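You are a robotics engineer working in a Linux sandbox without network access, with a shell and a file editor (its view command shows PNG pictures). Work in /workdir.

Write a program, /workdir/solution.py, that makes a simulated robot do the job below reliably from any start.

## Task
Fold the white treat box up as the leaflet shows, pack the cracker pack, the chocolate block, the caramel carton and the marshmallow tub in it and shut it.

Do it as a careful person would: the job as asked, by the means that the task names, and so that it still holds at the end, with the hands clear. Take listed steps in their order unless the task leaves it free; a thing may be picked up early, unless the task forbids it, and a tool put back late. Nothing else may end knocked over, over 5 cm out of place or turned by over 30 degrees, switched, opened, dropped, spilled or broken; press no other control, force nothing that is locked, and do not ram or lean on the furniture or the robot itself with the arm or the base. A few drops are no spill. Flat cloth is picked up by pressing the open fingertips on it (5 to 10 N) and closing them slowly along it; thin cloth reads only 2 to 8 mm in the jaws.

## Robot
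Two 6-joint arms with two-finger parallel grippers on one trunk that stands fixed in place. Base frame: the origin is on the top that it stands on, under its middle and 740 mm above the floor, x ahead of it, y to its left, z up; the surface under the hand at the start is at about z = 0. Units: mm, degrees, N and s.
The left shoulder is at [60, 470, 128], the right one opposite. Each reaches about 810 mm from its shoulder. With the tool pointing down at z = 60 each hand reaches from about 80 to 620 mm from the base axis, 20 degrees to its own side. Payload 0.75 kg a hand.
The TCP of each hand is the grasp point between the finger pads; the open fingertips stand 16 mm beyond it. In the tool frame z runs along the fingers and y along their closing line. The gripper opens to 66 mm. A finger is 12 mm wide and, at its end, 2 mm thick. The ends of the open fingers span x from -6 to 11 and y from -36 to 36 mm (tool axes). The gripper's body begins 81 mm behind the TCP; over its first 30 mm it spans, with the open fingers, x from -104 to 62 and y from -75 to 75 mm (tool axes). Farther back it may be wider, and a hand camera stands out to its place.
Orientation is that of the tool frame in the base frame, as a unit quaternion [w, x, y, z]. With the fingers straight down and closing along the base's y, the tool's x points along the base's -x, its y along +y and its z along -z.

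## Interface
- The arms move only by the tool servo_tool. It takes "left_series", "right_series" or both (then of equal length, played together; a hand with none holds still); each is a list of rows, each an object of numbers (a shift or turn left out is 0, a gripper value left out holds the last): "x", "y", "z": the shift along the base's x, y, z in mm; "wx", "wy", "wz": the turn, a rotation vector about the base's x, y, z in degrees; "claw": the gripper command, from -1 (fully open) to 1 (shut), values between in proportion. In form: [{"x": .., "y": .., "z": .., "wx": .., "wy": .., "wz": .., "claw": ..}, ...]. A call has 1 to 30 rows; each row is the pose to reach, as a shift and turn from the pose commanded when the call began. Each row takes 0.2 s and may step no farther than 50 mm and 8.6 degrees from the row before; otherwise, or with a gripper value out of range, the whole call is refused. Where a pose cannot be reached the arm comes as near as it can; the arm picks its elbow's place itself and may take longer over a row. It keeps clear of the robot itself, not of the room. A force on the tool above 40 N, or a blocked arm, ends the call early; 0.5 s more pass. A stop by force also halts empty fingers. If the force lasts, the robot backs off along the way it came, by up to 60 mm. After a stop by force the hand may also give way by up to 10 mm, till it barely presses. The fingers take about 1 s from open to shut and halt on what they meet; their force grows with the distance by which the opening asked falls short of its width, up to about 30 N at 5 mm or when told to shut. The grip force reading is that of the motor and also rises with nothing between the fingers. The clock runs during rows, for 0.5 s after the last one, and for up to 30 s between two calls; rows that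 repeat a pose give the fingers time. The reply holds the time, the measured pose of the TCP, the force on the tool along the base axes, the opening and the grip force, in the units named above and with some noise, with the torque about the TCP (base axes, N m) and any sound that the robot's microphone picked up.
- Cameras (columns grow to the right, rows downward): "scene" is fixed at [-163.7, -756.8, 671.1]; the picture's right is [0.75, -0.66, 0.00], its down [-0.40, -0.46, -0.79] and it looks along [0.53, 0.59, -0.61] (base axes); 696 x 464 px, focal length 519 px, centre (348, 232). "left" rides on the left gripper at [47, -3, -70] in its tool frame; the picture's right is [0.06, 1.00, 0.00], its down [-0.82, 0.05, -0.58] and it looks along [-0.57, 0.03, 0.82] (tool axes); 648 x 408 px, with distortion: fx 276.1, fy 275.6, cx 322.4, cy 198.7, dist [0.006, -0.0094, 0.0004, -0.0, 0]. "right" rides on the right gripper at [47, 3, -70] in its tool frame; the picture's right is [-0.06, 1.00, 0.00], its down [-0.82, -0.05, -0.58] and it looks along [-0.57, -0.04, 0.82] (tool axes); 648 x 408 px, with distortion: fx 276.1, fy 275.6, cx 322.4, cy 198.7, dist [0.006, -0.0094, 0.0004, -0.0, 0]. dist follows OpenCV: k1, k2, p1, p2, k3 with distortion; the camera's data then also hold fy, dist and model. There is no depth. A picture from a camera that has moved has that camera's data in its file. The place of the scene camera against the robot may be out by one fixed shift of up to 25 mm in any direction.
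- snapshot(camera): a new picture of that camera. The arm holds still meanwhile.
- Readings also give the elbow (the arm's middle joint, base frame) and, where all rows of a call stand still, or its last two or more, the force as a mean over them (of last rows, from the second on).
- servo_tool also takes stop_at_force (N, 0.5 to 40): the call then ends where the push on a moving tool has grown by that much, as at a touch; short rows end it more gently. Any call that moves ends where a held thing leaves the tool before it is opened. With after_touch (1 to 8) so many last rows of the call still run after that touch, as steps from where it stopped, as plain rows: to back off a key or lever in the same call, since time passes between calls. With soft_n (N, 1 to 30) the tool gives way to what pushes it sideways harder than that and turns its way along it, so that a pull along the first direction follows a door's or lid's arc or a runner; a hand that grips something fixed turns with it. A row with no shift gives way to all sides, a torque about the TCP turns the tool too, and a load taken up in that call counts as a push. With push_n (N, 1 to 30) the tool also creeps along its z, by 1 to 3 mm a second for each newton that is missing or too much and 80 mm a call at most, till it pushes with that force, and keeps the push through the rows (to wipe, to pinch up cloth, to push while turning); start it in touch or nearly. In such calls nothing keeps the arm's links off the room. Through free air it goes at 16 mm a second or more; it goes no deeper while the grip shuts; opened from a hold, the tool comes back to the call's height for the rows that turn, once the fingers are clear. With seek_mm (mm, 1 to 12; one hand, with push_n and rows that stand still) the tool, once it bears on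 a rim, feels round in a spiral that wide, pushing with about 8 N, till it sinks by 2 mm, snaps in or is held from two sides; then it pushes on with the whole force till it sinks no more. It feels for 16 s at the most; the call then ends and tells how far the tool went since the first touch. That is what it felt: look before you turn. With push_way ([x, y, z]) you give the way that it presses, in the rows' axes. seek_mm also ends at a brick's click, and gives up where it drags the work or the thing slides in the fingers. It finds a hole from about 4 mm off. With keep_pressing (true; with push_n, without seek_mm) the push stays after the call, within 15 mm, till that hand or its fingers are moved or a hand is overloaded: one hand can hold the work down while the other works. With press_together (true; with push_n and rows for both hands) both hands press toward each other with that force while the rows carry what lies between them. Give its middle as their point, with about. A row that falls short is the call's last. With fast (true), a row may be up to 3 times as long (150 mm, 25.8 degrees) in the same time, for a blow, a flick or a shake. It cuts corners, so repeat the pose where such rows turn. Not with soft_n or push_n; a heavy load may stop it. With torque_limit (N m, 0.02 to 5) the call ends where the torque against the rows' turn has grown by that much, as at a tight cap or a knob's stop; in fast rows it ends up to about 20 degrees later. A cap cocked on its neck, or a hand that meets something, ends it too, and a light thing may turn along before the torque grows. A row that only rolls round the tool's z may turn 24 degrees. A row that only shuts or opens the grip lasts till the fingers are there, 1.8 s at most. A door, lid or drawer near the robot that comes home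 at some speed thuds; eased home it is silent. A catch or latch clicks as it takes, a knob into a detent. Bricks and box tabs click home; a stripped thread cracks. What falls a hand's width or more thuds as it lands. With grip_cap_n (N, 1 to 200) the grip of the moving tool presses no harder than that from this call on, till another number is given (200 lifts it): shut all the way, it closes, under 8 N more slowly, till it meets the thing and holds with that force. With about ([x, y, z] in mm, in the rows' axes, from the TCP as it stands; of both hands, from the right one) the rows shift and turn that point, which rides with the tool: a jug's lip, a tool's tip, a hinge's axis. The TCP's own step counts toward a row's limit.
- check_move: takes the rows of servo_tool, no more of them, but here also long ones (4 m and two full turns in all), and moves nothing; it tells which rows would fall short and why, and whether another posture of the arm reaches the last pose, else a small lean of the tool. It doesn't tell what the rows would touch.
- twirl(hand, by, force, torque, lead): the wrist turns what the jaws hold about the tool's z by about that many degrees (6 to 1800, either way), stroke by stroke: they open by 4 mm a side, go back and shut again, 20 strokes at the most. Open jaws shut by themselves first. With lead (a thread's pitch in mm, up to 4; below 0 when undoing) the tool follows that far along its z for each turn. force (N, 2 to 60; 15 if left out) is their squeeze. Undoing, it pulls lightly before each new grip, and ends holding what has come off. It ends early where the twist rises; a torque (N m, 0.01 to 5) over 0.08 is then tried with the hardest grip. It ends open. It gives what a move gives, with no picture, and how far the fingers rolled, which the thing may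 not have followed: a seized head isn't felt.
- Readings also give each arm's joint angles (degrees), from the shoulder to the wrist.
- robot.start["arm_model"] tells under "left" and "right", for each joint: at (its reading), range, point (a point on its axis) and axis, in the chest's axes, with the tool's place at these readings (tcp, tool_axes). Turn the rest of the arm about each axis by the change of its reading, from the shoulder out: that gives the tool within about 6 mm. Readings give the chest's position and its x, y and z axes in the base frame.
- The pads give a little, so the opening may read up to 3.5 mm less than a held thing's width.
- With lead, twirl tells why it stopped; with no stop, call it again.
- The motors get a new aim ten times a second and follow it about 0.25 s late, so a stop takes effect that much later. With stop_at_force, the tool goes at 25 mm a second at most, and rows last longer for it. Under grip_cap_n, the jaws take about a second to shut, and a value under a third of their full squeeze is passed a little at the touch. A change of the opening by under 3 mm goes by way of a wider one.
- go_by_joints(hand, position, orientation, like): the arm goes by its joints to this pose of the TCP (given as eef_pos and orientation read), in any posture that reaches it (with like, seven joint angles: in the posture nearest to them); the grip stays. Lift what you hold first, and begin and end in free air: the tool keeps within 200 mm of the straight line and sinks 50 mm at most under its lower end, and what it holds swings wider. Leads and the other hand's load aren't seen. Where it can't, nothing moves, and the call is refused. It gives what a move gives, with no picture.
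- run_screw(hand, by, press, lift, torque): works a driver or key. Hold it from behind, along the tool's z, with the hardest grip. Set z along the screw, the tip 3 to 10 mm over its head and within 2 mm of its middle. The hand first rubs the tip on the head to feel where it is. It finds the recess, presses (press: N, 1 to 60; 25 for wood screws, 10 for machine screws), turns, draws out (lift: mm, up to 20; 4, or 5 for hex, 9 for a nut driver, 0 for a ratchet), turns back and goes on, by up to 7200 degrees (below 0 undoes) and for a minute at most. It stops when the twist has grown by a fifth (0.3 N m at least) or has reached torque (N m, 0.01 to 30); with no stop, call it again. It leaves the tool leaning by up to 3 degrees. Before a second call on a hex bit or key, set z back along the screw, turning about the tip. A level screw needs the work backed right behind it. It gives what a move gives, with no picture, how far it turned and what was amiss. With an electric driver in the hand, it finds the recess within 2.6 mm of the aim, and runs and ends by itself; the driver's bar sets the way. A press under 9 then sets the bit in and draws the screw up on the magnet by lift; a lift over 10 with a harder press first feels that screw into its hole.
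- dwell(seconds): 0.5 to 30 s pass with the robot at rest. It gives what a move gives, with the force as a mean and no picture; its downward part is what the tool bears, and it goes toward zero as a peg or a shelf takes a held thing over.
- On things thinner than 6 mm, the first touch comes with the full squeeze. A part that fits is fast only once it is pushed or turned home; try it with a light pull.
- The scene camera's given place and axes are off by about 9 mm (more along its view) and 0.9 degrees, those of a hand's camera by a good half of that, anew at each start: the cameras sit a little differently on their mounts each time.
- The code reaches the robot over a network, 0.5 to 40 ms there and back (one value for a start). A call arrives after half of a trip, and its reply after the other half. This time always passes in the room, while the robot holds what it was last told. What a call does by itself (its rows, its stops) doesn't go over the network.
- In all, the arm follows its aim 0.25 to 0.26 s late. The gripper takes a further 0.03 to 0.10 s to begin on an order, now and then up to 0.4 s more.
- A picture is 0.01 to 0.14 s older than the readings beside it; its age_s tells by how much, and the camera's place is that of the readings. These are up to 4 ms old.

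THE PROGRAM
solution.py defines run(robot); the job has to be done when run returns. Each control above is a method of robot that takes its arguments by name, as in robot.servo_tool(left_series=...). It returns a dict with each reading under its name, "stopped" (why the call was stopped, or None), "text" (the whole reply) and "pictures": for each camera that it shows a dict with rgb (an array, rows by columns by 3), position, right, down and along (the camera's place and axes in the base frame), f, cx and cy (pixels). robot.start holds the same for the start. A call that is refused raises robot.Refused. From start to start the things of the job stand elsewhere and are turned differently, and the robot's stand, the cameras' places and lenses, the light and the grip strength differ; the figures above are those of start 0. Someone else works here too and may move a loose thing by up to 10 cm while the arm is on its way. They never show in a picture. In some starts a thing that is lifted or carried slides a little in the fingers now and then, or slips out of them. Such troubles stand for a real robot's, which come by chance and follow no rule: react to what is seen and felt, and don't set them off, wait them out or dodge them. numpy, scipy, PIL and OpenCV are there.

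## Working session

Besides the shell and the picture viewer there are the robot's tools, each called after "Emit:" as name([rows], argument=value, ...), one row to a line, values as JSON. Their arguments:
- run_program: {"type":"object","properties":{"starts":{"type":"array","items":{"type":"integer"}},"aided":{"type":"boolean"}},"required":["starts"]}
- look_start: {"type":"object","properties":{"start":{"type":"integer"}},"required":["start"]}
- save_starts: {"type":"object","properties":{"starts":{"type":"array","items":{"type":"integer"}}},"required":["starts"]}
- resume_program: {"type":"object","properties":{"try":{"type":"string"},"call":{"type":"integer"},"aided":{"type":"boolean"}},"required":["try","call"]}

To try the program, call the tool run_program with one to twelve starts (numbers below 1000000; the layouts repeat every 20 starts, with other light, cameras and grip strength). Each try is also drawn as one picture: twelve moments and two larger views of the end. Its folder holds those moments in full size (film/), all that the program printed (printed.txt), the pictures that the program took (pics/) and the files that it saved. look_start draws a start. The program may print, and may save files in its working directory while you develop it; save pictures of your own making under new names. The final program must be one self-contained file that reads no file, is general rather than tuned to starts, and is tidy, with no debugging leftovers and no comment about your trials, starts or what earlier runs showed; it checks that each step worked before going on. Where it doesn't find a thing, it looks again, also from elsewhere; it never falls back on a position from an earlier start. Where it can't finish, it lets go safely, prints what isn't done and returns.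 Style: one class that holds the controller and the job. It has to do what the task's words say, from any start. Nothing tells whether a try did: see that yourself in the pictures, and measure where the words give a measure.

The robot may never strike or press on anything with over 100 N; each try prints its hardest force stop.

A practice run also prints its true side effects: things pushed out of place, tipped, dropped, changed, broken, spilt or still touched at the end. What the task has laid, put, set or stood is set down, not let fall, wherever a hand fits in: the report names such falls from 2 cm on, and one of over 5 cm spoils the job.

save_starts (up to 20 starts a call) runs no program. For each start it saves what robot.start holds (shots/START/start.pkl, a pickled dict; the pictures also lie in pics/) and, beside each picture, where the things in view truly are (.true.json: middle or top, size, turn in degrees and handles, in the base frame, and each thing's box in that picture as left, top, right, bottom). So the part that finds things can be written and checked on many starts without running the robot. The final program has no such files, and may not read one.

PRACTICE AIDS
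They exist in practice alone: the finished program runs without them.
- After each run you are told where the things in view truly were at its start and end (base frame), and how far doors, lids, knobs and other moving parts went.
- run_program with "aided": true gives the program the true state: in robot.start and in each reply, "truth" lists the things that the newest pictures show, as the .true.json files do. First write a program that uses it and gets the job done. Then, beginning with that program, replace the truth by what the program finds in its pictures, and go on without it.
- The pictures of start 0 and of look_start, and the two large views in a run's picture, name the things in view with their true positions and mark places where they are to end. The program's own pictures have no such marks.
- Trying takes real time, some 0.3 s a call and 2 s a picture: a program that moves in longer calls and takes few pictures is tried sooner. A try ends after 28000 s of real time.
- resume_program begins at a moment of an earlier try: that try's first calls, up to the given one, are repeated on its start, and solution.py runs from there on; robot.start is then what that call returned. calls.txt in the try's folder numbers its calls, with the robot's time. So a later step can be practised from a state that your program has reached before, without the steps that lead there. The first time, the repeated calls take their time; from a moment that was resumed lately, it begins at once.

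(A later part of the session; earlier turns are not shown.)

```bash
cd /workdir/src; python - <<'E'
from ed import *
sub('d_treats.py','''        lean, sense = (-32, -1) if np.hypot(x, y) > 300 else (12, 1)
        bearing, top = rot(z=atan2(y, x)), (TREATS[name].size[2] + 2 - 2 * sense) * UP
''','''        lean, sense, gap = (-32, -1, 4) if np.hypot(x, y) > 300 else (12, 1, -2)
        bearing, top = rot(z=atan2(y, x)), (TREATS[name].size[2] + gap) * UP
''')
E
./fin.sh; cd ..; python -c "import solution; print('ok')"; python -m pyflakes solution.py 2>&1 | head; diff solution.py solution_091.py; wc solution.py; grep -n -i -E "trial|debug|open\(|pickle|truth|print\(" solution.py; cat src/f_fold.py | sed -n '1,365p'
```

```text
ok
python3.13: No module named pyflakes
86d85
< OFF_PEDESTAL = np.where(abs(GRIPPER[:, 0]) < 35, 120, 90)
163c162
<         self.sightings, self.blank_poses, self.grips_tried = [], [], []
---
>         self.sightings, self.blank_poses = [], []
778,781c777,778
<         """How well a hand can work in a pose near the table; below zero if it cannot. A pose
<         counts for less each time that a grip has been tried in it."""
<         if (not all(self.reachable(hand, tip + z * UP, tool, 8) for z in (0, 115))
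<                 or any(norm((GRIPPER @ tool.T + tip - SHOULDER[hand])[:, :2]) < OFF_PEDESTAL)):
---
>         """How well a hand can work in a pose near the table; below zero if it cannot."""
>         if not all(self.reachable(hand, tip + z * UP, tool, 8) for z in (0, 115)):
784,786c781
<         tries = sum(norm(tip - old) < 10 and abs(tool - axes).max() < .08
<                     for old, axes in self.grips_tried)
<         strain = 2 * max(0, 65 - q[2]) + abs(q[5]) / 50 + 10 * tries
---
>         strain = 2 * max(0, 65 - q[2]) + abs(q[5]) / 50
806,807c801,802
<     def drag(self, name, pose):
<         """Drags a treat that lies too far from the nearer arm, or too close to it, by its top."""
---
>     def draw_near(self, name, pose):
>         """Drags a treat that lies too far off to be gripped toward the nearer arm, by its top."""
809,813c804,806
<         x, y, _ = pose - SHOULDER[hand]
<         lean, sense, gap = (-32, -1, 4) if np.hypot(x, y) > 300 else (12, 1, -2)
<         bearing, top = rot(z=atan2(y, x)), (TREATS[name].size[2] + gap) * UP
<         tool, way = bearing @ rot(y=lean) @ DOWN, sense * bearing[:, 0]
<         above, shift = placed(pose, top + 60 * UP) + 20 * way, (60 - 10 * sense) * way
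---
>         bearing = rot(z=atan2(*(pose - SHOULDER[hand])[1::-1]))
>         tool, top, back = bearing @ rot(y=-32) @ DOWN, (TREATS[name].size[2] + 4) * UP, -bearing[:, 0]
>         above = placed(pose, top + 60 * UP) + 20 * back
823,826c816,819
<         self.move(hand, (tip, tool), (tip, tool, 24, -7 * UP), (tip, tool, 24, 4 * way - 7 * UP),
<                   (tip + shift, tool), step=5)
<         self.move(hand, (tip + shift + 20 * UP, tool, 24, NO_FORCE), step=10)
<         return seen + shift
---
>         self.move(hand, (tip, tool), (tip, tool, 24, -7 * UP), (tip, tool, 24, 4 * back - 7 * UP),
>                   (tip + 70 * back, tool), step=5)
>         self.move(hand, (tip + 70 * back + 20 * UP, tool, 24, NO_FORCE), step=10)
>         return seen + 70 * back
833c826
<                 pose = self.drag(name, pose)
---
>                 pose = self.draw_near(name, pose)
883d875
<         self.grips_tried.append((tip, tool))
948c940
<         fit = (gap > 35) & (reach > 190) & (reach < 560) & (spots[:, 0] > 10)
---
>         fit = (gap > 35) & (reach > 170) & (reach < 560) & (spots[:, 0] > 10)
 1493  9767 80091 solution.py
1469:                print("Not done:", ", ".join(title for title, *_ in steps[done:]))
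1486:        print("Starting the step anew:", trouble)

    # ------------------------------------------------------------------ folding

    def hold(self, hand, x, y, tool, force, z=CARD, opening=OPEN):
        """Holds the card down with both fingertips."""
        z += 6 * abs(tool[2, 0])
        self.travel(hand, *self.at(x, y, z + 25, tool, opening)[:3])
        self.approach(hand, self.at(x, y, z + 12))
        self.move(hand, self.at(x, y, z), self.at(x, y, z, force=-force * UP), step=6)

    def slide(self, place, slack):
        """Slides the card toward a place if it lies farther off than slack; True if it had to."""
        start, change = self.box, wrap(place - self.box, vec(9999, 9999, 360))
        if norm(change * (1, 1, 3)) < slack:
            return False
        spots = {RIGHT: -165, LEFT: 15} if self.angles["far side"] > 5 else {RIGHT: -35, LEFT: 170}
        tools, ways = {LEFT: rot(x=-18) @ ACROSS[LEFT], RIGHT: rot(x=15) @ ACROSS[RIGHT]}, {}
        if start[1] < -220 or not self.reachable(LEFT, *self.at(0, spots[LEFT], 140, tools[LEFT])[:2]):
            spots, change = {RIGHT: 150}, change * (1, .75, .3)
        for hand, y in spots.items():
            self.hold(hand, 0, y, tools[hand], 7)
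            tip = self.goal[hand][0]
            way = placed(start + change, (0, y, tip[2])) - tip
            ways[hand] = [(tip, None, None, 4.5 * way / max(norm(way), 12) - 7 * UP),
                          (tip + way, rot(z=start[2] + change[2]) @ tools[hand])]
        try:
            self.move_both(ways, step=4, turn=2, settle=2)
        finally:
            gone, whole = np.sum([(norm(self.pose(hand)[0] - a[0]), norm(b[0] - a[0]))
                                  for hand, (a, b) in ways.items()], 0)
            self.box = start + change * min(1, gone / whole)
        self.let_go()
        return True

    def stroke(self, hand, tool, crease, out, length, start, end, force=PRESS):
        """Bends a narrow panel from angle start toward end. One fingertip holds the card down
        inside the crease; the other takes the panel by its edge as the hand rocks up and shuts."""
        crease, out = vec(*crease, CARD), vec(*out, 0)

        def at(tilt, span, inset, press=0., opening=OPEN, z=0., pull=0.):
            turn = rot(*(tilt * np.cross(out, UP)))
            return self.at(*(crease - inset * out + turn @ out * span / 2 + z * UP), turn @ tool,
                           opening, -press * UP - pull * out)

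        edge, flat = self.chord(start, length, 0)[0], start < 6
        if flat:
            inset, tilt = 71 - length, -2.2
            self.approach(hand, *(at(-4, OPEN, inset - 10, z=z) for z in (65, 25, 10)))
            self.move(hand, *(at(tilt - 2, OPEN, inset + deeper, press, z=1.6)
                              for deeper, press in ((-10, 0), (-10, 3), (3, 3), (0, PRESS))), step=3.5)
            self.move(hand, at(tilt - 1.2, OPEN, inset, PRESS), at(tilt, OPEN, inset, PRESS, 58),
                      jaw=1.5, settle=0, grip_cap_n=12)
        else:
            inset, tilt = min(length + 8, OPEN - 1 - edge), -1.5
            self.approach(hand, *(at(tilt, OPEN, inset - 6, z=z) for z in (60, 10)))
            self.move(hand, at(tilt, OPEN, inset, z=5), at(tilt, OPEN, inset),
                      at(tilt, OPEN, inset, PRESS), step=4)
            self.move(hand, at(tilt, inset + edge, inset, PRESS, inset + edge - 5, pull=PULL), jaw=3,
                      settle=2, grip_cap_n=10.5 if start < 45 else 14)
        span = self.opening(hand)
        foot = span + 1 - edge if start < 45 else inset
        middle = (self.pose(hand)[0] - placed(self.box, crease)) @ rot(z=self.box[2])
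        inset = span / 2 - middle @ out if flat else inset
        path, way_back = self.rocking(length, foot, tilt, start, end), [at(0, OPEN, inset, PRESS / 2)]
        effort = min(self.attempt // 2, 3) + 2 if flat else 0
        for leg in np.array_split(path, len(path) // 6 + 1):
            self.move(hand, *(at(a, span, inset, np.interp(angle, (132, 148), (PRESS, force)) + 1.2 * effort,
                                 span - np.interp(angle - a, (70, 110), (8, 3)) - effort,
                                 pull=np.interp(angle - a, (50, 80), (PULL + 2.2 * effort, 0)))
                              for angle, a, span in leg[::-1 - flat][::-1]), settle=0, slippery=True,
                      **{"grip_cap_n": 12.5 + 2 * effort} if flat else {})
            way_back += [at(a, span, inset, PRESS / 2, min(OPEN, span + 3)) for _, a, span in leg[::3]]
            if self.opening(hand) > leg[-1, 2] + 7 or flat and self.reading[hand + "_finger_force"] < 2:
                break
        self.move(hand, *way_back[::-1], slippery=True, grip_cap_n=200)
        self.move(hand, at(0, OPEN, inset, z=3), at(0, OPEN, inset - 8, z=15), at(0, OPEN, 20, z=65),
                  step=15)

    @staticmethod
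    def chord(angle, radius, foot):
        """From the inner fingertip to a point on the outside of a panel, as (outward, up)."""
        return vec(foot + radius * cos(angle) + CARD / 2 * sin(angle),
                   radius * sin(angle) - CARD / 2 * (1 + cos(angle)))

    def rocking(self, length, foot, tilt, start, end):
        """The hand's tilt and span for each angle of a panel whose edge rests on the outer pad."""
        seat, path = self.chord(start, length, foot) @ (-sin(tilt), cos(tilt)), []
        end = max(end if foot > length - 5 else min(end, 132), start + 6)
        for angle in np.arange(end, start + 2, -4)[::-1]:
            edge, flank = (self.chord(angle, r, foot) for r in (length, max(foot - 16, 29)))
            tilt = atan2(edge[1], edge[0]) - np.degrees(np.arcsin(min(seat / norm(edge), .8)))
            if path and angle > 90:
                tilt = max(tilt, path[-1][1] + 5)
            if path and tilt > MOST_TILT and angle < MOST_TILT + 42:
                break
            tilt = min(tilt, MOST_TILT, atan2(flank[1], flank[0]) if angle > 90 else 90)
            if angle - tilt < 90:
                span = edge @ (cos(tilt), sin(tilt))
            elif tilt == MOST_TILT:
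                span = (foot * sin(angle) + CARD / 2 * (1 + cos(angle))) / sin(angle - tilt)
            else:
                span = norm(flank)
            path.append((angle, tilt, min(span, OPEN + 2)))

    def fold(self, name, tool, place, enough, end, force=PRESS):
        """Overbends a side, a wing or the flap till it stays up by itself."""
        _, crease, out, outline = PANELS[name]
        self.locate(RIGHT, *crease, tool, name)
        if self.angles[name] > enough - max(0, self.attempt - 9) / 2:
            return True
        if not self.slide(place, 22):
            self.stroke(RIGHT, tool, crease, out, max(np.subtract(outline, crease) @ out),
                        self.angles[name], end, force)
        return False

    def turn_ear(self, hand, name):
        """Sweeps an ear round and pinches it against the inside of its side wall."""
        crease = vec(*PANELS[name][1], 0)
        sx, sy, _ = np.sign(crease)

        def at(angle, gap=0, z=15, opening=None):
            turn = rot(-sy * np.interp(angle, (0, 60, 110, 170), (10, 20, 20, 10)),
                       sx * np.interp(angle, (20, 100), (26, 0)))
            gap += np.interp(angle, (0, 45, 90, 135, 175), (3.5, 7, 8, 6, 2.5))
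            radius = np.interp(angle, (0, 90, 150), (44, 36, 38))
            finger = crease + (sx, sy, 1) * (rot(z=angle) @ vec(gap, radius, z))
            span = max(4, np.interp(angle, (100, 140), (104, 93)) - sx * finger[0])
            return self.at(*(finger + turn[:, 0] * sx * span / 2), turn @ ACROSS[hand], opening or span)

        clear = max(22, 16 - .75 * self.angles[name])
        self.travel(hand, *at(0, clear + 13, 90)[:3], over=90)
        self.move(hand, at(0, clear), step=25)
        self.move(hand, *(at(angle) for angle in range(0, 171, 10)), at(172, opening=8), step=9,
                  settle=3, slippery=True)
        self.move(hand, at(150, opening=36), at(130), at(105), at(105, z=80), slippery=True)

    def fold_ear(self, name, place):
        sx, sy = np.sign(PANELS[name][1])
        hand = LEFT if sy > 0 else RIGHT
        self.locate(hand, sx * 50, sy * 120, ACROSS[hand], name)
        if self.angles[name] > 65:
            return True
        if not self.slide(place, 20):
            self.hold(OTHER[hand], -15 * sx, -8 - 32 * sy,
                      rot(x=22 * sy) @ rot(z=25 * sx * sy) @ ACROSS[OTHER[hand]], 11)
            self.turn_ear(hand, name)
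            self.let_go()
        return False

    def crease_inner_wall(self):
        self.locate(LEFT, -20, 150, DOWN, "wall top", height=85)
        angle = self.angles["inner wall"] + self.angles["wall top"]
        if angle < 13 and not self.slide(BODY_PLACE, 25):
            self.stroke(LEFT, DOWN, (0, 144.4), (0, 1), 52.9, angle, 58)
        return angle >= 13

    def under_front(self, finger, tilt=-38, opening=OPEN, force=NO_FORCE):
        """Waypoint with the outer fingertip of the leaning hand at a point."""
        return self.at(*(finger - ray(tilt) * opening / 2), rot(x=tilt) @ DOWN, opening, force)

    def behind_front(self, wall, reach, push=0., tilt=-38, opening=OPEN):
        """Waypoint with the outer fingertip behind the front wall, reach mm beyond its top."""
        return self.under_front(FRONT + WALL * ray(wall) + reach * ray(wall + 10), tilt, opening,
                                push * ray(wall + 100))

    def raise_front(self):
        """Runs a fingertip in under the inner wall and swings the front wall up."""
        self.approach(LEFT, *(self.under_front(vec(0, y, z)) for y, z in ((220, 10), (208, 10))))
        self.move(LEFT, *(self.under_front(vec(0, y, 6)) for y in (203, 190)),
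                  *(self.behind_front(wall, 36, 3) for wall in range(4, 85, 5)), step=9, settle=0)
        self.move(LEFT, self.behind_front(55, 36), step=15, settle=0)

    def crease_wall_top(self):
        """Clamps the inner wall and the narrow wall top flat, and rocks them over as one."""
        self.move(LEFT, self.behind_front(30, 36), self.behind_front(20, -5), step=15)
        self.move(LEFT, self.behind_front(47, -7, opening=0), step=9, settle=3)
        self.move(LEFT, *(self.behind_front(47 - 26 * f, 3 * f - 7, -min(8, 25 * f), 56 * f - 38, 0)
                          for f in (.25, .5, .75, 1)), step=5, turn=4, slippery=True)
        self.move(LEFT, self.behind_front(35, -4, 0, 0, 0), self.behind_front(25, 10, 0, 0, 45),
                  slippery=True)

    def roll_front(self):
        """Stands the front wall up with one finger and rolls the inner wall over the ears with the
        other. The wall stays short of upright, where it would wedge between the sides."""
        def astride(bend):
            wall, tilt, outer, push, press = (np.interp(bend, (50, 80, 110, 145), values) for values in (
                (86, 86, 89, 91), (-48, -31, -15, 0), (103, 103, 102, 98), (0, 0, 10, 0), (3, 12, 3, 6)))
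            inner = FRONT + WALL * ray(wall) + max(28, .36 * bend - 15.6) * ray(91 + bend)
            span = (outer - inner[1]) / cos(tilt)
            return self.under_front(inner + span * ray(tilt), tilt, span,
                                    push * ray(181 + bend) - press * UP)

        self.move(LEFT, self.behind_front(20, 15), self.behind_front(12, -3),
                  *(self.behind_front(wall, np.interp(wall, (50, 80), (-7, -10)), wall / 25,
                                      np.interp(wall, (50, 80), (-38, -48)))
                    for wall in range(18, 85, 6)), step=12, slippery=True)
        for bends in np.arange(50, 156, 6).reshape(-1, 3):
            self.move(LEFT, *map(astride, bends), jaw=4, settle=0, slippery=True)
            if self.pose(LEFT)[0][2] > max(40, self.goal[LEFT][0][2] + 7):
                raise InterruptedError("the inner wall does not pass over the ears")

    def pinch_front(self):
        """Pinches the foot of the inner wall home, rocking so that its tabs ride over the floor."""
        rocking = (86, 8, 29, 0, (0, 0, -2)), (90, 10, 0, 0, (0, 3, 2)), (93, 9, 0, -9, (0, 6, 5))
        for y, z, opening, tilt, force in rocking * 4:
            self.move(LEFT, self.at(0, y, z, rot(x=tilt) @ DOWN, opening, force), step=4, jaw=5,
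                      settle=4, slippery=True)
            if self.opening(LEFT) < 11:
                self.stroke_front()
                break
        self.move(LEFT, self.at(0, 93, 8, DOWN, 20, NO_FORCE), self.at(0, 93, 10, DOWN, OPEN),
                  slippery=True)

    def stroke_front(self):
        """Strokes the pinched inner wall down; each stroke works its tabs deeper into their slots."""
        for z in 5, 8, 8:
            self.move(LEFT, self.at(0, 94, z, DOWN, 0, (0, 3, -18)), self.at(0, 94, z, DOWN, 20),
                      step=2, jaw=5, slippery=True, grip_cap_n=13)
            self.move(LEFT, self.at(0, 91, 22, DOWN, 20, NO_FORCE), self.at(0, 91, 22, DOWN, 0),
                      step=4, jaw=5, settle=4, slippery=True, grip_cap_n=200)
            if "click" in self.heard or self.opening(LEFT) > 11:
                break

    def lock_front(self):
        self.locate(LEFT, -20, 105, DOWN, "front wall", "wall top", height=110)
        wall, bend = self.angles["front wall"], self.angles["inner wall"] + self.angles["wall top"]
        if wall > 80 and (bend > 100 or "click" in self.heard):
            upright = [name for name, angle in self.angles.items() if angle > 60]
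            self.angles.update(dict.fromkeys(upright + ["wall top", "inner wall"], 89.))
            return True
        if self.slide(BODY_PLACE, 25):
            return False
        self.travel(LEFT, *self.under_front(vec(0, 225, 100))[:2])
        self.hold(RIGHT, 0, -35, rot(x=35) @ ACROSS[RIGHT], 20, opening=20)
        if bend < 45:
            if wall < 28:
                self.raise_front()
            self.crease_wall_top()
        self.roll_front()
        self.pinch_front()
        self.let_go()
        return False

    def press_tabs(self):
        """Presses on the front wall's top till its tabs have clicked into their slots."""
        self.locate(LEFT, 0, 110, ACROSS[LEFT], height=110)
        if self.attempt:
            self.travel(LEFT, *self.at(0, 91, 70, DOWN, 36)[:3])
            self.approach(LEFT, self.at(0, 90, 25))
            self.pinch_front()
            self.let_go()
        self.hold(LEFT, 0, 88, ACROSS[LEFT], 18 + 2 * self.attempt, WALL + CARD)
        self.let_go()
        return self.heard.count("click") > 1 - self.attempt // 3

    # ------------------------------------------------------------------ the lid

    def behind_lid(self, wall, lid, radius, push=0., gap=0., tilt=35):
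        """Waypoint with a fingertip on the outside of the lid, for angles of back wall and lid."""
        finger = BACK + WALL * ray(180 - wall) + rot(x=-wall - lid) @ vec(0, -radius, -3.5 - gap)
        span = np.interp(wall + lid, (20, 60, 90, 120), (4, 50, 50, 4))
        return self.at(*(finger - ray(tilt) * span / 2), rot(x=tilt) @ DOWN, span,
                       push * ray(90 - wall - lid))

    def swing_back_wall(self, angles, push):
        self.move(RIGHT, *(self.behind_lid(a, 0, np.interp(a, (50, 85), (170, 120)), push)
                           for a in angles))

    def reach_under_lid(self):
        self.travel(RIGHT, *self.at(0, -370, 15, rot(x=35) @ DOWN, 4)[:3], over=210)
        self.move(RIGHT, self.at(0, -315, 15))

    def raise_back(self):
        """Lifts the lid by a wing, gets a finger under it and creases the back wall upright."""
        def at(angle, opening, height=24, pull=0):
            turn = rot(x=-angle)
            return self.at(*(BACK + turn @ vec(-86.5, -120, height)), rot(x=-.38 * angle) @ ACROSS[RIGHT],
                           opening, turn @ vec(0, -pull, pull))

        self.locate(LEFT, 0, 70, ACROSS[LEFT], "back wall", height=100)
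        if self.angles["back wall"] > 17:
            return True
        if self.angles["back wall"] > 8 or not self.slide(LID_PLACE, 25):
            self.hold(LEFT, 0, 35, rot(x=-15) @ ACROSS[LEFT], 12)
            if self.angles["back wall"] <= 8:
                self.travel(RIGHT, *at(0, 40, 60)[:3])
                self.approach(RIGHT, at(0, 40))
                self.move(RIGHT, at(0, 0), settle=3)
                self.move(RIGHT, *(at(angle, 0, pull=3) for angle in range(5, 56, 5)))
                self.move(RIGHT, *(at(angle, 0) for angle in range(50, 24, -5)))
                self.move(RIGHT, at(25, 40), at(25, 40, 80))
            self.reach_under_lid()
            self.swing_back_wall(range(10, 91, 5), 1.5)
            self.swing_back_wall(range(85, 14, -5), 0)
            self.move(RIGHT, self.at(0, -380, 60))
            self.let_go()
        return False

    def astride(self, turn, bend, push=0., press=0., gap=0., span=None, tilt=None):
        """Waypoint with one fingertip on the lid and one on its flap."""
        hinge, down, outward = BACK + WALL * UP, ray(90 - turn), ray(270 - turn - bend)
        on_lid = hinge + 150 * ray(180 - turn) - (2.5 + gap) * down
        on_flap = (hinge + LID * ray(180 - turn) + 27 * ray(180 - turn - bend) + CARD / 2 * outward
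                   - gap * down)
        span = span or norm(on_flap - on_lid)
        tilt = atan2(*(on_flap - on_lid)[:0:-1]) if tilt is None else tilt
        return self.at(*(on_lid + ray(tilt) * span / 2), rot(x=tilt) @ DOWN, span,
                       press * down - push * outward)

    def shut(self):
        """Swings the lid over, bends its flap in behind the front wall and presses it home."""
        self.locate(LEFT, 0, 110, ACROSS[LEFT], "back wall", "lid", height=120)
        if self.angles["back wall"] + self.angles["lid"] > 177:
            return True
        self.travel(LEFT, *self.at(0, 125, 50, rot(x=-45) @ ACROSS[LEFT])[:2])
        self.move(LEFT, self.at(0, 105, 42), step=10)
        self.reach_under_lid()
        self.swing_back_wall(range(10, 91, 5), 1.5)
        self.move(RIGHT, *(self.behind_lid(89, lid, np.interp(lid, (5, 45), (120, 90)), 2.5, 0,
                                           np.interp(lid, (30, 60), (35, 45))) for lid in range(5, 66, 5)))
        self.move(LEFT, self.at(0, 135, 55), self.at(0, 200, 130))
        self.angles.update({"back wall": 90., "lid": 62., "far wing": 90., "near wing": 90., "flap": 60.})
        self.watch(LEFT, -10, 135, DOWN, height=160)
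        self.angles["flap"] = 88.
        self.travel(LEFT, *self.at(0, 160, 150, rot(x=-10) @ DOWN)[:2])
        self.approach(LEFT, self.astride(155, 55, gap=20, span=OPEN, tilt=-5))
        self.move(LEFT, self.astride(155, 55, press=1, span=OPEN, tilt=0), self.astride(157, 60, press=2),
                  step=6)
        self.move(RIGHT, self.behind_lid(90, 63, 80, gap=20, tilt=45),
                  self.at(0, -125, 100, rot(x=30) @ ACROSS[RIGHT], OPEN), self.at(0, -120, 35),
                  self.at(0, -104, 35))
        for bend, push in (75, 3.7), (90, 6.3), (105, 9):
            self.move_both({LEFT: [self.astride(160, bend, push, 2)],
                            RIGHT: [self.at(0, -104, 35, force=(0, push * sin(bend - 20), 0))]},
                           step=2, turn=3, jaw=3, slippery=True)
        self.move(LEFT, *(self.astride(turn, 105, 8, 2) for turn in (163, 167, 171)), step=5, slippery=True)
        self.move_both({LEFT: [self.astride(turn, 90, press=press, span=60, tilt=tilt)
                               for turn, press, tilt in ((173.5, 4, -10), (177, 4, 5), (181, 8, 8))],
                        RIGHT: [self.at(0, -108, 35, force=NO_FORCE)]},
                       step=4, turn=4, settle=3, slippery=True)
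        self.move_both({LEFT: [self.astride(180, 90, gap=100, span=60, tilt=0)],
                        RIGHT: [self.at(0, -220, 60)]})
        return False

    # ------------------------------------------------------------------ the job

    def find_blank(self):
        for hand in HANDS:
            self.stand_by(hand)
            self.approach(hand, (self.goal[hand][0] - 15 * UP,))
        self.box = self.spot_blank(self.survey(RIGHT))
        return self.calibrate(9, 8)

    def centre_blank(self):
        self.locate(RIGHT, 0, 40, ACROSS[RIGHT])
        return not self.slide(BODY_PLACE, 20) and self.calibrate(7, 3)

    def steps(self):
        """Each step looks at how things stand: it returns True if it is done, or else works on."""
        yield "finding the flat card", 3, self.find_blank
        yield "finding the treats", 3, self.find_treats
        yield "setting the treats aside", 24, self.clear_work_space
        yield "sliding the card to the middle", 12, self.centre_blank
        for flank in FLANK:
```

```bash
cd /workdir; cp solution.py solution_094.py; rm -rf src_094; cp -r src src_094; ls; ls tmp | grep -i leaf; ls *.md notes* 2>/dev/null
```

```text
__pycache__
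data
dev
pics
runs
shots
solution.py
solution_079.py
solution_091.py
solution_094.py
src
src_058
src_066
src_072
src_075
src_076
src_079
src_091
src_094
src_oldorder
start0
tmp
```

View /workdir/start0/pics/000_scene.png

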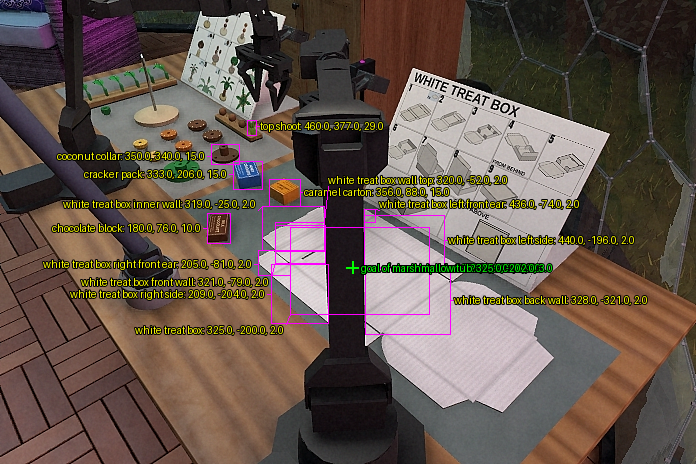

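Emit:
run_program(starts=[462,463,464,466,468,470,471,472,473,474,476,477])

```text
start 462: the program ran to its end; ended at 2514 s after 1250 calls; force stops 0; side effects: none; picture: runs/094_start462/film.png
truly, at the start (base frame, mm): white treat box middle [235.0, -217.0, 2.0], turned -157.0 degrees; cracker pack middle [438.0, 182.0, 15.0], turned 121.0 degrees; white treat box inside top [236.0, -219.0, 3.0], turned -157.0 degrees; chocolate block middle [175.0, 133.0, 10.0], turned -17.0 degrees; caramel carton middle [342.0, 43.0, 15.0], turned 113.0 degrees; marshmallow tub middle [471.0, 73.0, 18.0], turned 74.0 degrees; white treat box left back ear middle [389.0, -282.0, 2.0], turned to 0.0 degrees (shut 90.0, open 0.0); box leaflet middle [587.0, -285.0, 133.0], turned -92.0 degrees; white treat box left lid wing middle [427.0, -395.0, 2.0], turned to 0.0 degrees (shut 90.0, open 0.0); white treat box left side middle [341.0, -171.0, 2.0], turned to 0.0 degrees (shut 90.0, open 0.0); white treat box back wall middle [283.0, -328.0, 2.0], turned to -0.0 degrees (shut 90.0, open 0.0); white treat box lid middle [329.0, -434.0, 2.0], turned to 0.0 degrees (shut 90.0, open 0.0); white treat box left front ear middle [292.0, -59.0, 2.0], turned to -0.0 degrees (shut 90.0, open 0.0); coconut collar middle [350.0, 340.0, 15.0], turned -90.0 degrees; palm crown middle [230.0, 340.0, 13.0], turned -90.0 degrees; white treat box right back ear middle [177.0, -374.0, 2.0], turned to 0.0 degrees (shut 90.0, open 0.0)
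truly, at the end (base frame, mm): white treat box inside top [293.0, 82.0, 3.0], turned -178.0 degrees; palm crown middle [230.0, 340.0, 13.0], turned -90.0 degrees; white treat box wall top middle [290.0, 177.0, 50.0], turned to 85.3 degrees (shut 90.0, open 0.0); coconut collar middle [350.0, 340.0, 15.0], turned -90.0 degrees; medium trunk ring middle [290.0, 445.0, 8.0], turned -90.0 degrees; white treat box front wall middle [290.0, 180.0, 26.0], turned to 89.4 degrees (shut 90.0, open 0.0); small trunk ring middle [210.0, 445.0, 8.0], turned -90.0 degrees; white treat box inner wall middle [290.0, 173.0, 26.0], turned to 93.8 degrees (shut 90.0, open 0.0); white treat box lid flap middle [290.0, 169.0, 23.0], turned to 86.5 degrees (shut 90.0, open 0.0); large trunk ring middle [375.0, 445.0, 8.0], turned -90.0 degrees; top shoot middle [460.0, 377.0, 29.0], turned -90.0 degrees; medium trunk ring middle [290.0, 530.0, 8.0], turned -90.0 degrees; small trunk ring middle [210.0, 530.0, 8.0], turned -90.0 degrees; small coconut middle [460.0, 429.0, 21.0], turned -90.0 degrees; white treat box lid middle [293.0, 77.0, 46.0], turned to 93.5 degrees (shut 90.0, open 0.0); white treat box right side middle [201.0, 81.0, 26.0], turned to 89.5 degrees (shut 90.0, open 0.0)
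truly, parts that move: white treat box left back ear turns from 90 (shut) to 0 (open) degrees: 0 at the start, -29.7 to 168.8 on the way, 91.1 at the end; white treat box left lid wing turns from 90 (shut) to 0 (open) degrees: 0 at the start, 0 to 172 on the way, 96 at the end; white treat box left side turns from 90 (shut) to 0 (open) degrees: 0 at the start, 0 to 149.5 on the way, 89.5 at the end; white treat box back wall turns from 90 (shut) to 0 (open) degrees: -0 at the start, -0.3 to 90.5 on the way, 88.6 at the end; white treat box lid turns from 90 (shut) to 0 (open) degrees: 0 at the start, -3.6 to 93.5 on the way, 93.5 at the end; white treat box left front ear turns from 90 (shut) to 0 (open) degrees: -0 at the start, -29.5 to 172 on the way, 89.6 at the end; white treat box right back ear turns from 90 (shut) to 0 (open) degrees: 0 at the start, -36.9 to 172 on the way, 91.1 at the end; white treat box right side turns from 90 (shut) to 0 (open) degrees: 0 at the start, 0 to 151.3 on the way, 89.5 at the end
Starting the step anew: stopped in row 6 (left hand): the held thing left the tool; the commanded pose is now the measured one

start 463: the program ran to its end; ended at 2550 s after 1270 calls; force stops 2, the hardest at 40 N; side effects: none; picture: runs/094_start463/film.png
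truly, at the start (base frame, mm): white treat box middle [247.0, -321.0, 2.0], turned 168.0 degrees; cracker pack middle [125.0, -3.0, 15.0], turned 34.0 degrees; white treat box inside top [246.0, -323.0, 3.0], turned 168.0 degrees; chocolate block middle [401.0, 74.0, 10.0], turned -84.0 degrees; caramel carton middle [72.0, 103.0, 15.0], turned 107.0 degrees; marshmallow tub middle [228.0, 22.0, 18.0], turned -22.0 degrees; box leaflet middle [530.0, -341.0, 133.0], turned -93.0 degrees; white treat box left side middle [360.0, -345.0, 2.0], turned to 0.0 degrees (shut 90.0, open 0.0); white treat box inner wall middle [282.0, -150.0, 2.0], turned to 0.0 degrees (shut 90.0, open 0.0); white treat box left back ear middle [336.0, -462.0, 2.0], turned to 0.0 degrees (shut 90.0, open 0.0); white treat box wall top middle [276.0, -176.0, 2.0], turned to -0.0 degrees (shut 90.0, open 0.0); white treat box front wall middle [271.0, -203.0, 2.0], turned to -0.0 degrees (shut 90.0, open 0.0); white treat box back wall middle [222.0, -440.0, 2.0], turned to -0.0 degrees (shut 90.0, open 0.0); white treat box left front ear middle [384.0, -225.0, 2.0], turned to -0.0 degrees (shut 90.0, open 0.0); white treat box right front ear middle [158.0, -178.0, 2.0], turned to -0.0 degrees (shut 90.0, open 0.0); white treat box left lid wing middle [302.0, -577.0, 2.0], turned to 0.0 degrees (shut 90.0, open 0.0)
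truly, at the end (base frame, mm): white treat box inside top [288.0, 81.0, 3.0], turned -179.0 degrees; medium trunk ring middle [240.0, 395.0, 8.0], turned -90.0 degrees; palm crown middle [180.0, 290.0, 13.0], turned -90.0 degrees; coconut collar middle [300.0, 290.0, 15.0], turned -90.0 degrees; white treat box wall top middle [286.0, 176.0, 50.0], turned to 89.8 degrees (shut 90.0, open 0.0); small trunk ring middle [160.0, 395.0, 8.0], turned -90.0 degrees; large trunk ring middle [325.0, 395.0, 8.0], turned -90.0 degrees; white treat box front wall middle [286.0, 179.0, 26.0], turned to 89.4 degrees (shut 90.0, open 0.0); white treat box inner wall middle [286.0, 172.0, 26.0], turned to 89.3 degrees (shut 90.0, open 0.0); top shoot middle [410.0, 327.0, 29.0], turned -90.0 degrees; white treat box lid flap middle [286.0, 168.0, 23.0], turned to 85.2 degrees (shut 90.0, open 0.0); medium trunk ring middle [240.0, 480.0, 8.0], turned -90.0 degrees; small coconut middle [410.0, 379.0, 21.0], turned -90.0 degrees; small trunk ring middle [160.0, 480.0, 8.0], turned -90.0 degrees; large trunk ring middle [325.0, 480.0, 8.0], turned -90.0 degrees; small coconut middle [410.0, 431.0, 21.0], turned -90.0 degrees
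truly, parts that move: white treat box left side turns from 90 (shut) to 0 (open) degrees: 0 at the start, 0 to 150.9 on the way, 89.6 at the end; white treat box inner wall turns from 90 (shut) to 0 (open) degrees: 0 at the start, 0 to 109.9 on the way, 89.3 at the end; white treat box left back ear turns from 90 (shut) to 0 (open) degrees: 0 at the start, -37.4 to 166.8 on the way, 89.5 at the end; white treat box wall top turns from 90 (shut) to 0 (open) degrees: -0 at the start, -1.9 to 94.5 on the way, 89.8 at the end; white treat box front wall turns from 90 (shut) to 0 (open) degrees: -0 at the start, -0.2 to 90.5 on the way, 89.4 at the end; white treat box back wall turns from 90 (shut) to 0 (open) degrees: -0 at the start, -0.4 to 90.5 on the way, 87.5 at the end; white treat box left front ear turns from 90 (shut) to 0 (open) degrees: -0 at the start, -37.3 to 172 on the way, 89.6 at the end; white treat box right front ear turns from 90 (shut) to 0 (open) degrees: -0 at the start, -39.1 to 172 on the way, 89.6 at the end
Starting the step anew: stopped in row 5 (right hand): the force on the tool passed its limit at 40 N (the readings are from after the stop); the commanded pose is now the measured one
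Starting the step anew: stopped in row 3 (right hand): the force on the tool passed its limit at 40 N (the readings are from after the stop); the commanded pose is now the measured one

start 464: the program ran to its end; ended at 2660 s after 1310 calls; force stops 3, the hardest at 40 N; side effects: none; picture: runs/094_start464/film.png
truly, at the start (base frame, mm): white treat box middle [192.0, -269.0, 2.0], turned 177.0 degrees; cracker pack middle [263.0, 56.0, 15.0], turned -35.0 degrees; white treat box inside top [192.0, -271.0, 3.0], turned 177.0 degrees; chocolate block middle [392.0, -145.0, 10.0], turned -94.0 degrees; caramel carton middle [376.0, 75.0, 15.0], turned -71.0 degrees; marshmallow tub middle [463.0, 136.0, 18.0], turned 96.0 degrees; white treat box left side middle [307.0, -275.0, 2.0], turned to 0.0 degrees (shut 90.0, open 0.0); white treat box left back ear middle [301.0, -395.0, 2.0], turned to 0.0 degrees (shut 90.0, open 0.0); box leaflet middle [595.0, -262.0, 133.0], turned -92.0 degrees; white treat box left front ear middle [314.0, -153.0, 2.0], turned to -0.0 degrees (shut 90.0, open 0.0); white treat box inner wall middle [201.0, -95.0, 2.0], turned to 0.0 degrees (shut 90.0, open 0.0); white treat box wall top middle [200.0, -121.0, 2.0], turned to -0.0 degrees (shut 90.0, open 0.0); coconut collar middle [350.0, 290.0, 15.0], turned -90.0 degrees; white treat box left lid wing middle [285.0, -514.0, 2.0], turned to 0.0 degrees (shut 90.0, open 0.0); white treat box back wall middle [186.0, -390.0, 2.0], turned to -0.0 degrees (shut 90.0, open 0.0); white treat box front wall middle [198.0, -149.0, 2.0], turned to -0.0 degrees (shut 90.0, open 0.0)
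truly, at the end (base frame, mm): white treat box inside top [288.0, 81.0, 3.0], turned -179.0 degrees; palm crown middle [230.0, 290.0, 13.0], turned -90.0 degrees; small trunk ring middle [210.0, 395.0, 8.0], turned -90.0 degrees; medium trunk ring middle [290.0, 395.0, 8.0], turned -90.0 degrees; white treat box wall top middle [286.0, 176.0, 50.0], turned to 89.0 degrees (shut 90.0, open 0.0); coconut collar middle [350.0, 290.0, 15.0], turned -90.0 degrees; white treat box front wall middle [286.0, 179.0, 26.0], turned to 89.4 degrees (shut 90.0, open 0.0); white treat box inner wall middle [286.0, 172.0, 26.0], turned to 90.2 degrees (shut 90.0, open 0.0); large trunk ring middle [375.0, 395.0, 8.0], turned -90.0 degrees; white treat box lid flap middle [286.0, 167.0, 23.0], turned to 85.4 degrees (shut 90.0, open 0.0); small trunk ring middle [210.0, 480.0, 8.0], turned -90.0 degrees; medium trunk ring middle [290.0, 480.0, 8.0], turned -90.0 degrees; top shoot middle [460.0, 327.0, 29.0], turned -90.0 degrees; large trunk ring middle [375.0, 480.0, 8.0], turned -90.0 degrees; small coconut middle [460.0, 379.0, 21.0], turned -90.0 degrees; small coconut middle [460.0, 431.0, 21.0], turned -90.0 degrees
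truly, parts that move: white treat box left side turns from 90 (shut) to 0 (open) degrees: 0 at the start, 0 to 148.6 on the way, 89.6 at the end; white treat box left back ear turns from 90 (shut) to 0 (open) degrees: 0 at the start, -26.9 to 172 on the way, 89.7 at the end; white treat box left front ear turns from 90 (shut) to 0 (open) degrees: -0 at the start, -26.7 to 172 on the way, 89.6 at the end; white treat box inner wall turns from 90 (shut) to 0 (open) degrees: 0 at the start, 0 to 109.3 on the way, 90.2 at the end; white treat box wall top turns from 90 (shut) to 0 (open) degrees: -0 at the start, -3.7 to 95.9 on the way, 89 at the end; white treat box left lid wing turns from 90 (shut) to 0 (open) degrees: 0 at the start, 0 to 172 on the way, 95.3 at the end; white treat box back wall turns from 90 (shut) to 0 (open) degrees: -0 at the start, -1.7 to 90.6 on the way, 87.7 at the end; white treat box front wall turns from 90 (shut) to 0 (open) degrees: -0 at the start, -0.2 to 90.5 on the way, 89.4 at the end
Starting the step anew: stopped in row 4 (right hand): the force on the tool passed its limit at 40 N (the readings are from after the stop); the commanded pose is now the measured one
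Starting the step anew: stopped in row 13 (right hand): the force on the tool passed its limit at 40 N (the readings are from after the stop); the commanded pose is now the measured one
Starting the step anew: stopped in row 18 (right hand): the force on the tool passed its limit at 40 N (the readings are from after the stop); the commanded pose is now the measured one

start 466: the program ran to its end; ended at 2527 s after 1239 calls; force stops 2, the hardest at 40 N; side effects: none; picture: runs/094_start466/film.png
truly, at the start (base frame, mm): white treat box middle [268.0, -225.0, 2.0], turned 159.0 degrees; cracker pack middle [148.0, 14.0, 15.0], turned 56.0 degrees; white treat box inside top [267.0, -227.0, 3.0], turned 159.0 degrees; chocolate block middle [424.0, 17.0, 10.0], turned -103.0 degrees; caramel carton middle [378.0, 173.0, 15.0], turned 74.0 degrees; marshmallow tub middle [520.0, 128.0, 18.0], turned 55.0 degrees; white treat box left side middle [375.0, -267.0, 2.0], turned to 0.0 degrees (shut 90.0, open 0.0); white treat box left front ear middle [420.0, -153.0, 2.0], turned to -0.0 degrees (shut 90.0, open 0.0); white treat box front wall middle [312.0, -113.0, 2.0], turned to -0.0 degrees (shut 90.0, open 0.0); white treat box wall top middle [322.0, -87.0, 2.0], turned to -0.0 degrees (shut 90.0, open 0.0); white treat box left back ear middle [331.0, -379.0, 2.0], turned to 0.0 degrees (shut 90.0, open 0.0); box leaflet middle [592.0, -226.0, 133.0], turned -90.0 degrees; white treat box inner wall middle [331.0, -62.0, 2.0], turned to 0.0 degrees (shut 90.0, open 0.0); white treat box back wall middle [224.0, -338.0, 2.0], turned to -0.0 degrees (shut 90.0, open 0.0); white treat box right side middle [160.0, -183.0,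 2.0], turned to 0.0 degrees (shut 90.0, open 0.0); white treat box right front ear middle [205.0, -69.0, 2.0], turned to -0.0 degrees (shut 90.0, open 0.0)
truly, at the end (base frame, mm): white treat box inside top [310.0, 91.0, 3.0], turned -179.0 degrees; palm crown middle [230.0, 340.0, 13.0], turned -90.0 degrees; white treat box wall top middle [307.0, 186.0, 50.0], turned to 87.5 degrees (shut 90.0, open 0.0); coconut collar middle [350.0, 340.0, 15.0], turned -90.0 degrees; medium trunk ring middle [290.0, 445.0, 8.0], turned -90.0 degrees; small trunk ring middle [210.0, 445.0, 8.0], turned -90.0 degrees; white treat box front wall middle [307.0, 189.0, 26.0], turned to 89.4 degrees (shut 90.0, open 0.0); white treat box inner wall middle [307.0, 182.0, 26.0], turned to 91.6 degrees (shut 90.0, open 0.0); white treat box lid flap middle [308.0, 178.0, 23.0], turned to 85.3 degrees (shut 90.0, open 0.0); large trunk ring middle [375.0, 445.0, 8.0], turned -90.0 degrees; top shoot middle [460.0, 377.0, 29.0], turned -90.0 degrees; medium trunk ring middle [290.0, 530.0, 8.0], turned -90.0 degrees; small trunk ring middle [210.0, 530.0, 8.0], turned -90.0 degrees; small coconut middle [460.0, 429.0, 21.0], turned -90.0 degrees; white treat box lid middle [310.0, 85.0, 46.0], turned to 94.5 degrees (shut 90.0, open 0.0); white treat box right side middle [218.0, 90.0, 26.0], turned to 89.6 degrees (shut 90.0, open 0.0)
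truly, parts that move: white treat box left side turns from 90 (shut) to 0 (open) degrees: 0 at the start, 0 to 154.1 on the way, 89.6 at the end; white treat box left front ear turns from 90 (shut) to 0 (open) degrees: -0 at the start, -55.2 to 172 on the way, 89.6 at the end; white treat box front wall turns from 90 (shut) to 0 (open) degrees: -0 at the start, -0.2 to 90.2 on the way, 89.4 at the end; white treat box wall top turns from 90 (shut) to 0 (open) degrees: -0 at the start, -1.6 to 96.3 on the way, 87.5 at the end; white treat box left back ear turns from 90 (shut) to 0 (open) degrees: 0 at the start, -55.2 to 172 on the way, 89.6 at the end; white treat box inner wall turns from 90 (shut) to 0 (open) degrees: 0 at the start, -0.2 to 110.1 on the way, 91.6 at the end; white treat box back wall turns from 90 (shut) to 0 (open) degrees: -0 at the start, -0.2 to 90.5 on the way, 87.6 at the end; white treat box right side turns from 90 (shut) to 0 (open) degrees: 0 at the start, 0 to 149.3 on the way, 89.6 at the end
Starting the step anew: stopped in row 5 (right hand): the force on the tool passed its limit at 40 N (the readings are from after the stop); the commanded pose is now the measured one
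Starting the step anew: stopped in row 6 (right hand): the force on the tool passed its limit at 40 N (the readings are from after the stop); the commanded pose is now the measured one
Starting the step anew: the cracker pack is no longer under the hand

start 468: the program ran to its end; ended at 2691 s after 1381 calls; force stops 0; side effects: none; picture: runs/094_start468/film.png
truly, at the start (base frame, mm): white treat box middle [236.0, -295.0, 2.0], turned 151.0 degrees; cracker pack middle [85.0, -80.0, 15.0], turned -73.0 degrees; white treat box inside top [235.0, -296.0, 3.0], turned 151.0 degrees; chocolate block middle [109.0, 115.0, 10.0], turned -125.0 degrees; caramel carton middle [377.0, 129.0, 15.0], turned -163.0 degrees; marshmallow tub middle [244.0, 28.0, 18.0], turned -115.0 degrees; small coconut middle [410.0, 431.0, 21.0], turned -90.0 degrees; small coconut middle [410.0, 379.0, 21.0], turned -90.0 degrees; large trunk ring middle [325.0, 480.0, 8.0], turned -90.0 degrees; coconut holder middle [410.0, 405.0, 7.0], turned -90.0 degrees; white treat box left side middle [337.0, -351.0, 2.0], turned to 0.0 degrees (shut 90.0, open 0.0); large trunk ring middle [325.0, 395.0, 8.0], turned -90.0 degrees; top shoot middle [410.0, 327.0, 29.0], turned -90.0 degrees; palm leaflet middle [547.0, 620.0, 133.0], turned -90.0 degrees; white treat box left front ear middle [397.0, -244.0, 2.0], turned to -0.0 degrees (shut 90.0, open 0.0); box leaflet middle [546.0, -262.0, 133.0], turned -90.0 degrees
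truly, at the end (base frame, mm): white treat box inside top [297.0, 94.0, 3.0], turned -178.0 degrees; white treat box wall top middle [294.0, 189.0, 50.0], turned to 82.4 degrees (shut 90.0, open 0.0); coconut collar middle [300.0, 290.0, 15.0], turned -90.0 degrees; medium trunk ring middle [240.0, 395.0, 8.0], turned -90.0 degrees; palm crown middle [180.0, 290.0, 13.0], turned -90.0 degrees; large trunk ring middle [325.0, 395.0, 8.0], turned -90.0 degrees; white treat box front wall middle [294.0, 192.0, 26.0], turned to 89.5 degrees (shut 90.0, open 0.0); small trunk ring middle [160.0, 395.0, 8.0], turned -90.0 degrees; white treat box inner wall middle [295.0, 185.0, 27.0], turned to 96.6 degrees (shut 90.0, open 0.0); top shoot middle [410.0, 327.0, 29.0], turned -90.0 degrees; white treat box lid flap middle [295.0, 180.0, 23.0], turned to 85.2 degrees (shut 90.0, open 0.0); small coconut middle [410.0, 379.0, 21.0], turned -90.0 degrees; medium trunk ring middle [240.0, 480.0, 8.0], turned -90.0 degrees; large trunk ring middle [325.0, 480.0, 8.0], turned -90.0 degrees; small coconut middle [410.0, 431.0, 21.0], turned -90.0 degrees; coconut holder middle [410.0, 405.0, 7.0], turned -90.0 degrees
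truly, parts that move: white treat box left side turns from 90 (shut) to 0 (open) degrees: 0 at the start, 0 to 152.9 on the way, 89.6 at the end; white treat box left front ear turns from 90 (shut) to 0 (open) degrees: -0 at the start, -43.3 to 172 on the way, 89.6 at the end; white treat box back wall turns from 90 (shut) to 0 (open) degrees: -0 at the start, -0.2 to 90.5 on the way, 87.5 at the end; white treat box left back ear turns from 90 (shut) to 0 (open) degrees: 0 at the start, -43.6 to 172 on the way, 89.7 at the end; white treat box front wall turns from 90 (shut) to 0 (open) degrees: -0 at the start, -1 to 90.5 on the way, 89.5 at the end; white treat box right side turns from 90 (shut) to 0 (open) degrees: 0 at the start, 0 to 150.1 on the way, 89.6 at the end; white treat box right back ear turns from 90 (shut) to 0 (open) degrees: 0 at the start, -38 to 168.5 on the way, 89.7 at the end; white treat box right front ear turns from 90 (shut) to 0 (open) degrees: -0 at the start, -38.1 to 172 on the way, 89.6 at the end
Starting the step anew: the chocolate block is no longer under the hand

start 470: the program ran to its end; ended at 2320 s after 1193 calls; force stops 2, the hardest at 42 N; side effects: none; picture: runs/094_start470/film.png
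truly, at the start (base frame, mm): white treat box middle [231.0, -58.0, 2.0], turned 179.0 degrees; cracker pack middle [262.0, 212.0, 15.0], turned -36.0 degrees; white treat box inside top [231.0, -59.0, 3.0], turned 179.0 degrees; chocolate block middle [365.0, 211.0, 10.0], turned -32.0 degrees; caramel carton middle [356.0, 350.0, 15.0], turned -102.0 degrees; marshmallow tub middle [55.0, 145.0, 18.0], turned 95.0 degrees; coconut collar middle [350.0, 440.0, 15.0], turned -90.0 degrees; medium trunk ring middle [290.0, 545.0, 8.0], turned -90.0 degrees; large trunk ring middle [375.0, 545.0, 8.0], turned -90.0 degrees; palm crown middle [230.0, 440.0, 13.0], turned -90.0 degrees; white treat box lid flap middle [228.0, -405.0, 2.0], turned to 0.0 degrees (shut 90.0, open 0.0); white treat box left lid wing middle [335.0, -298.0, 2.0], turned to 0.0 degrees (shut 90.0, open 0.0); top shoot middle [460.0, 477.0, 29.0], turned -90.0 degrees; small coconut middle [460.0, 529.0, 21.0], turned -90.0 degrees; small trunk ring middle [210.0, 545.0, 8.0], turned -90.0 degrees; medium trunk ring middle [290.0, 630.0, 8.0], turned -90.0 degrees
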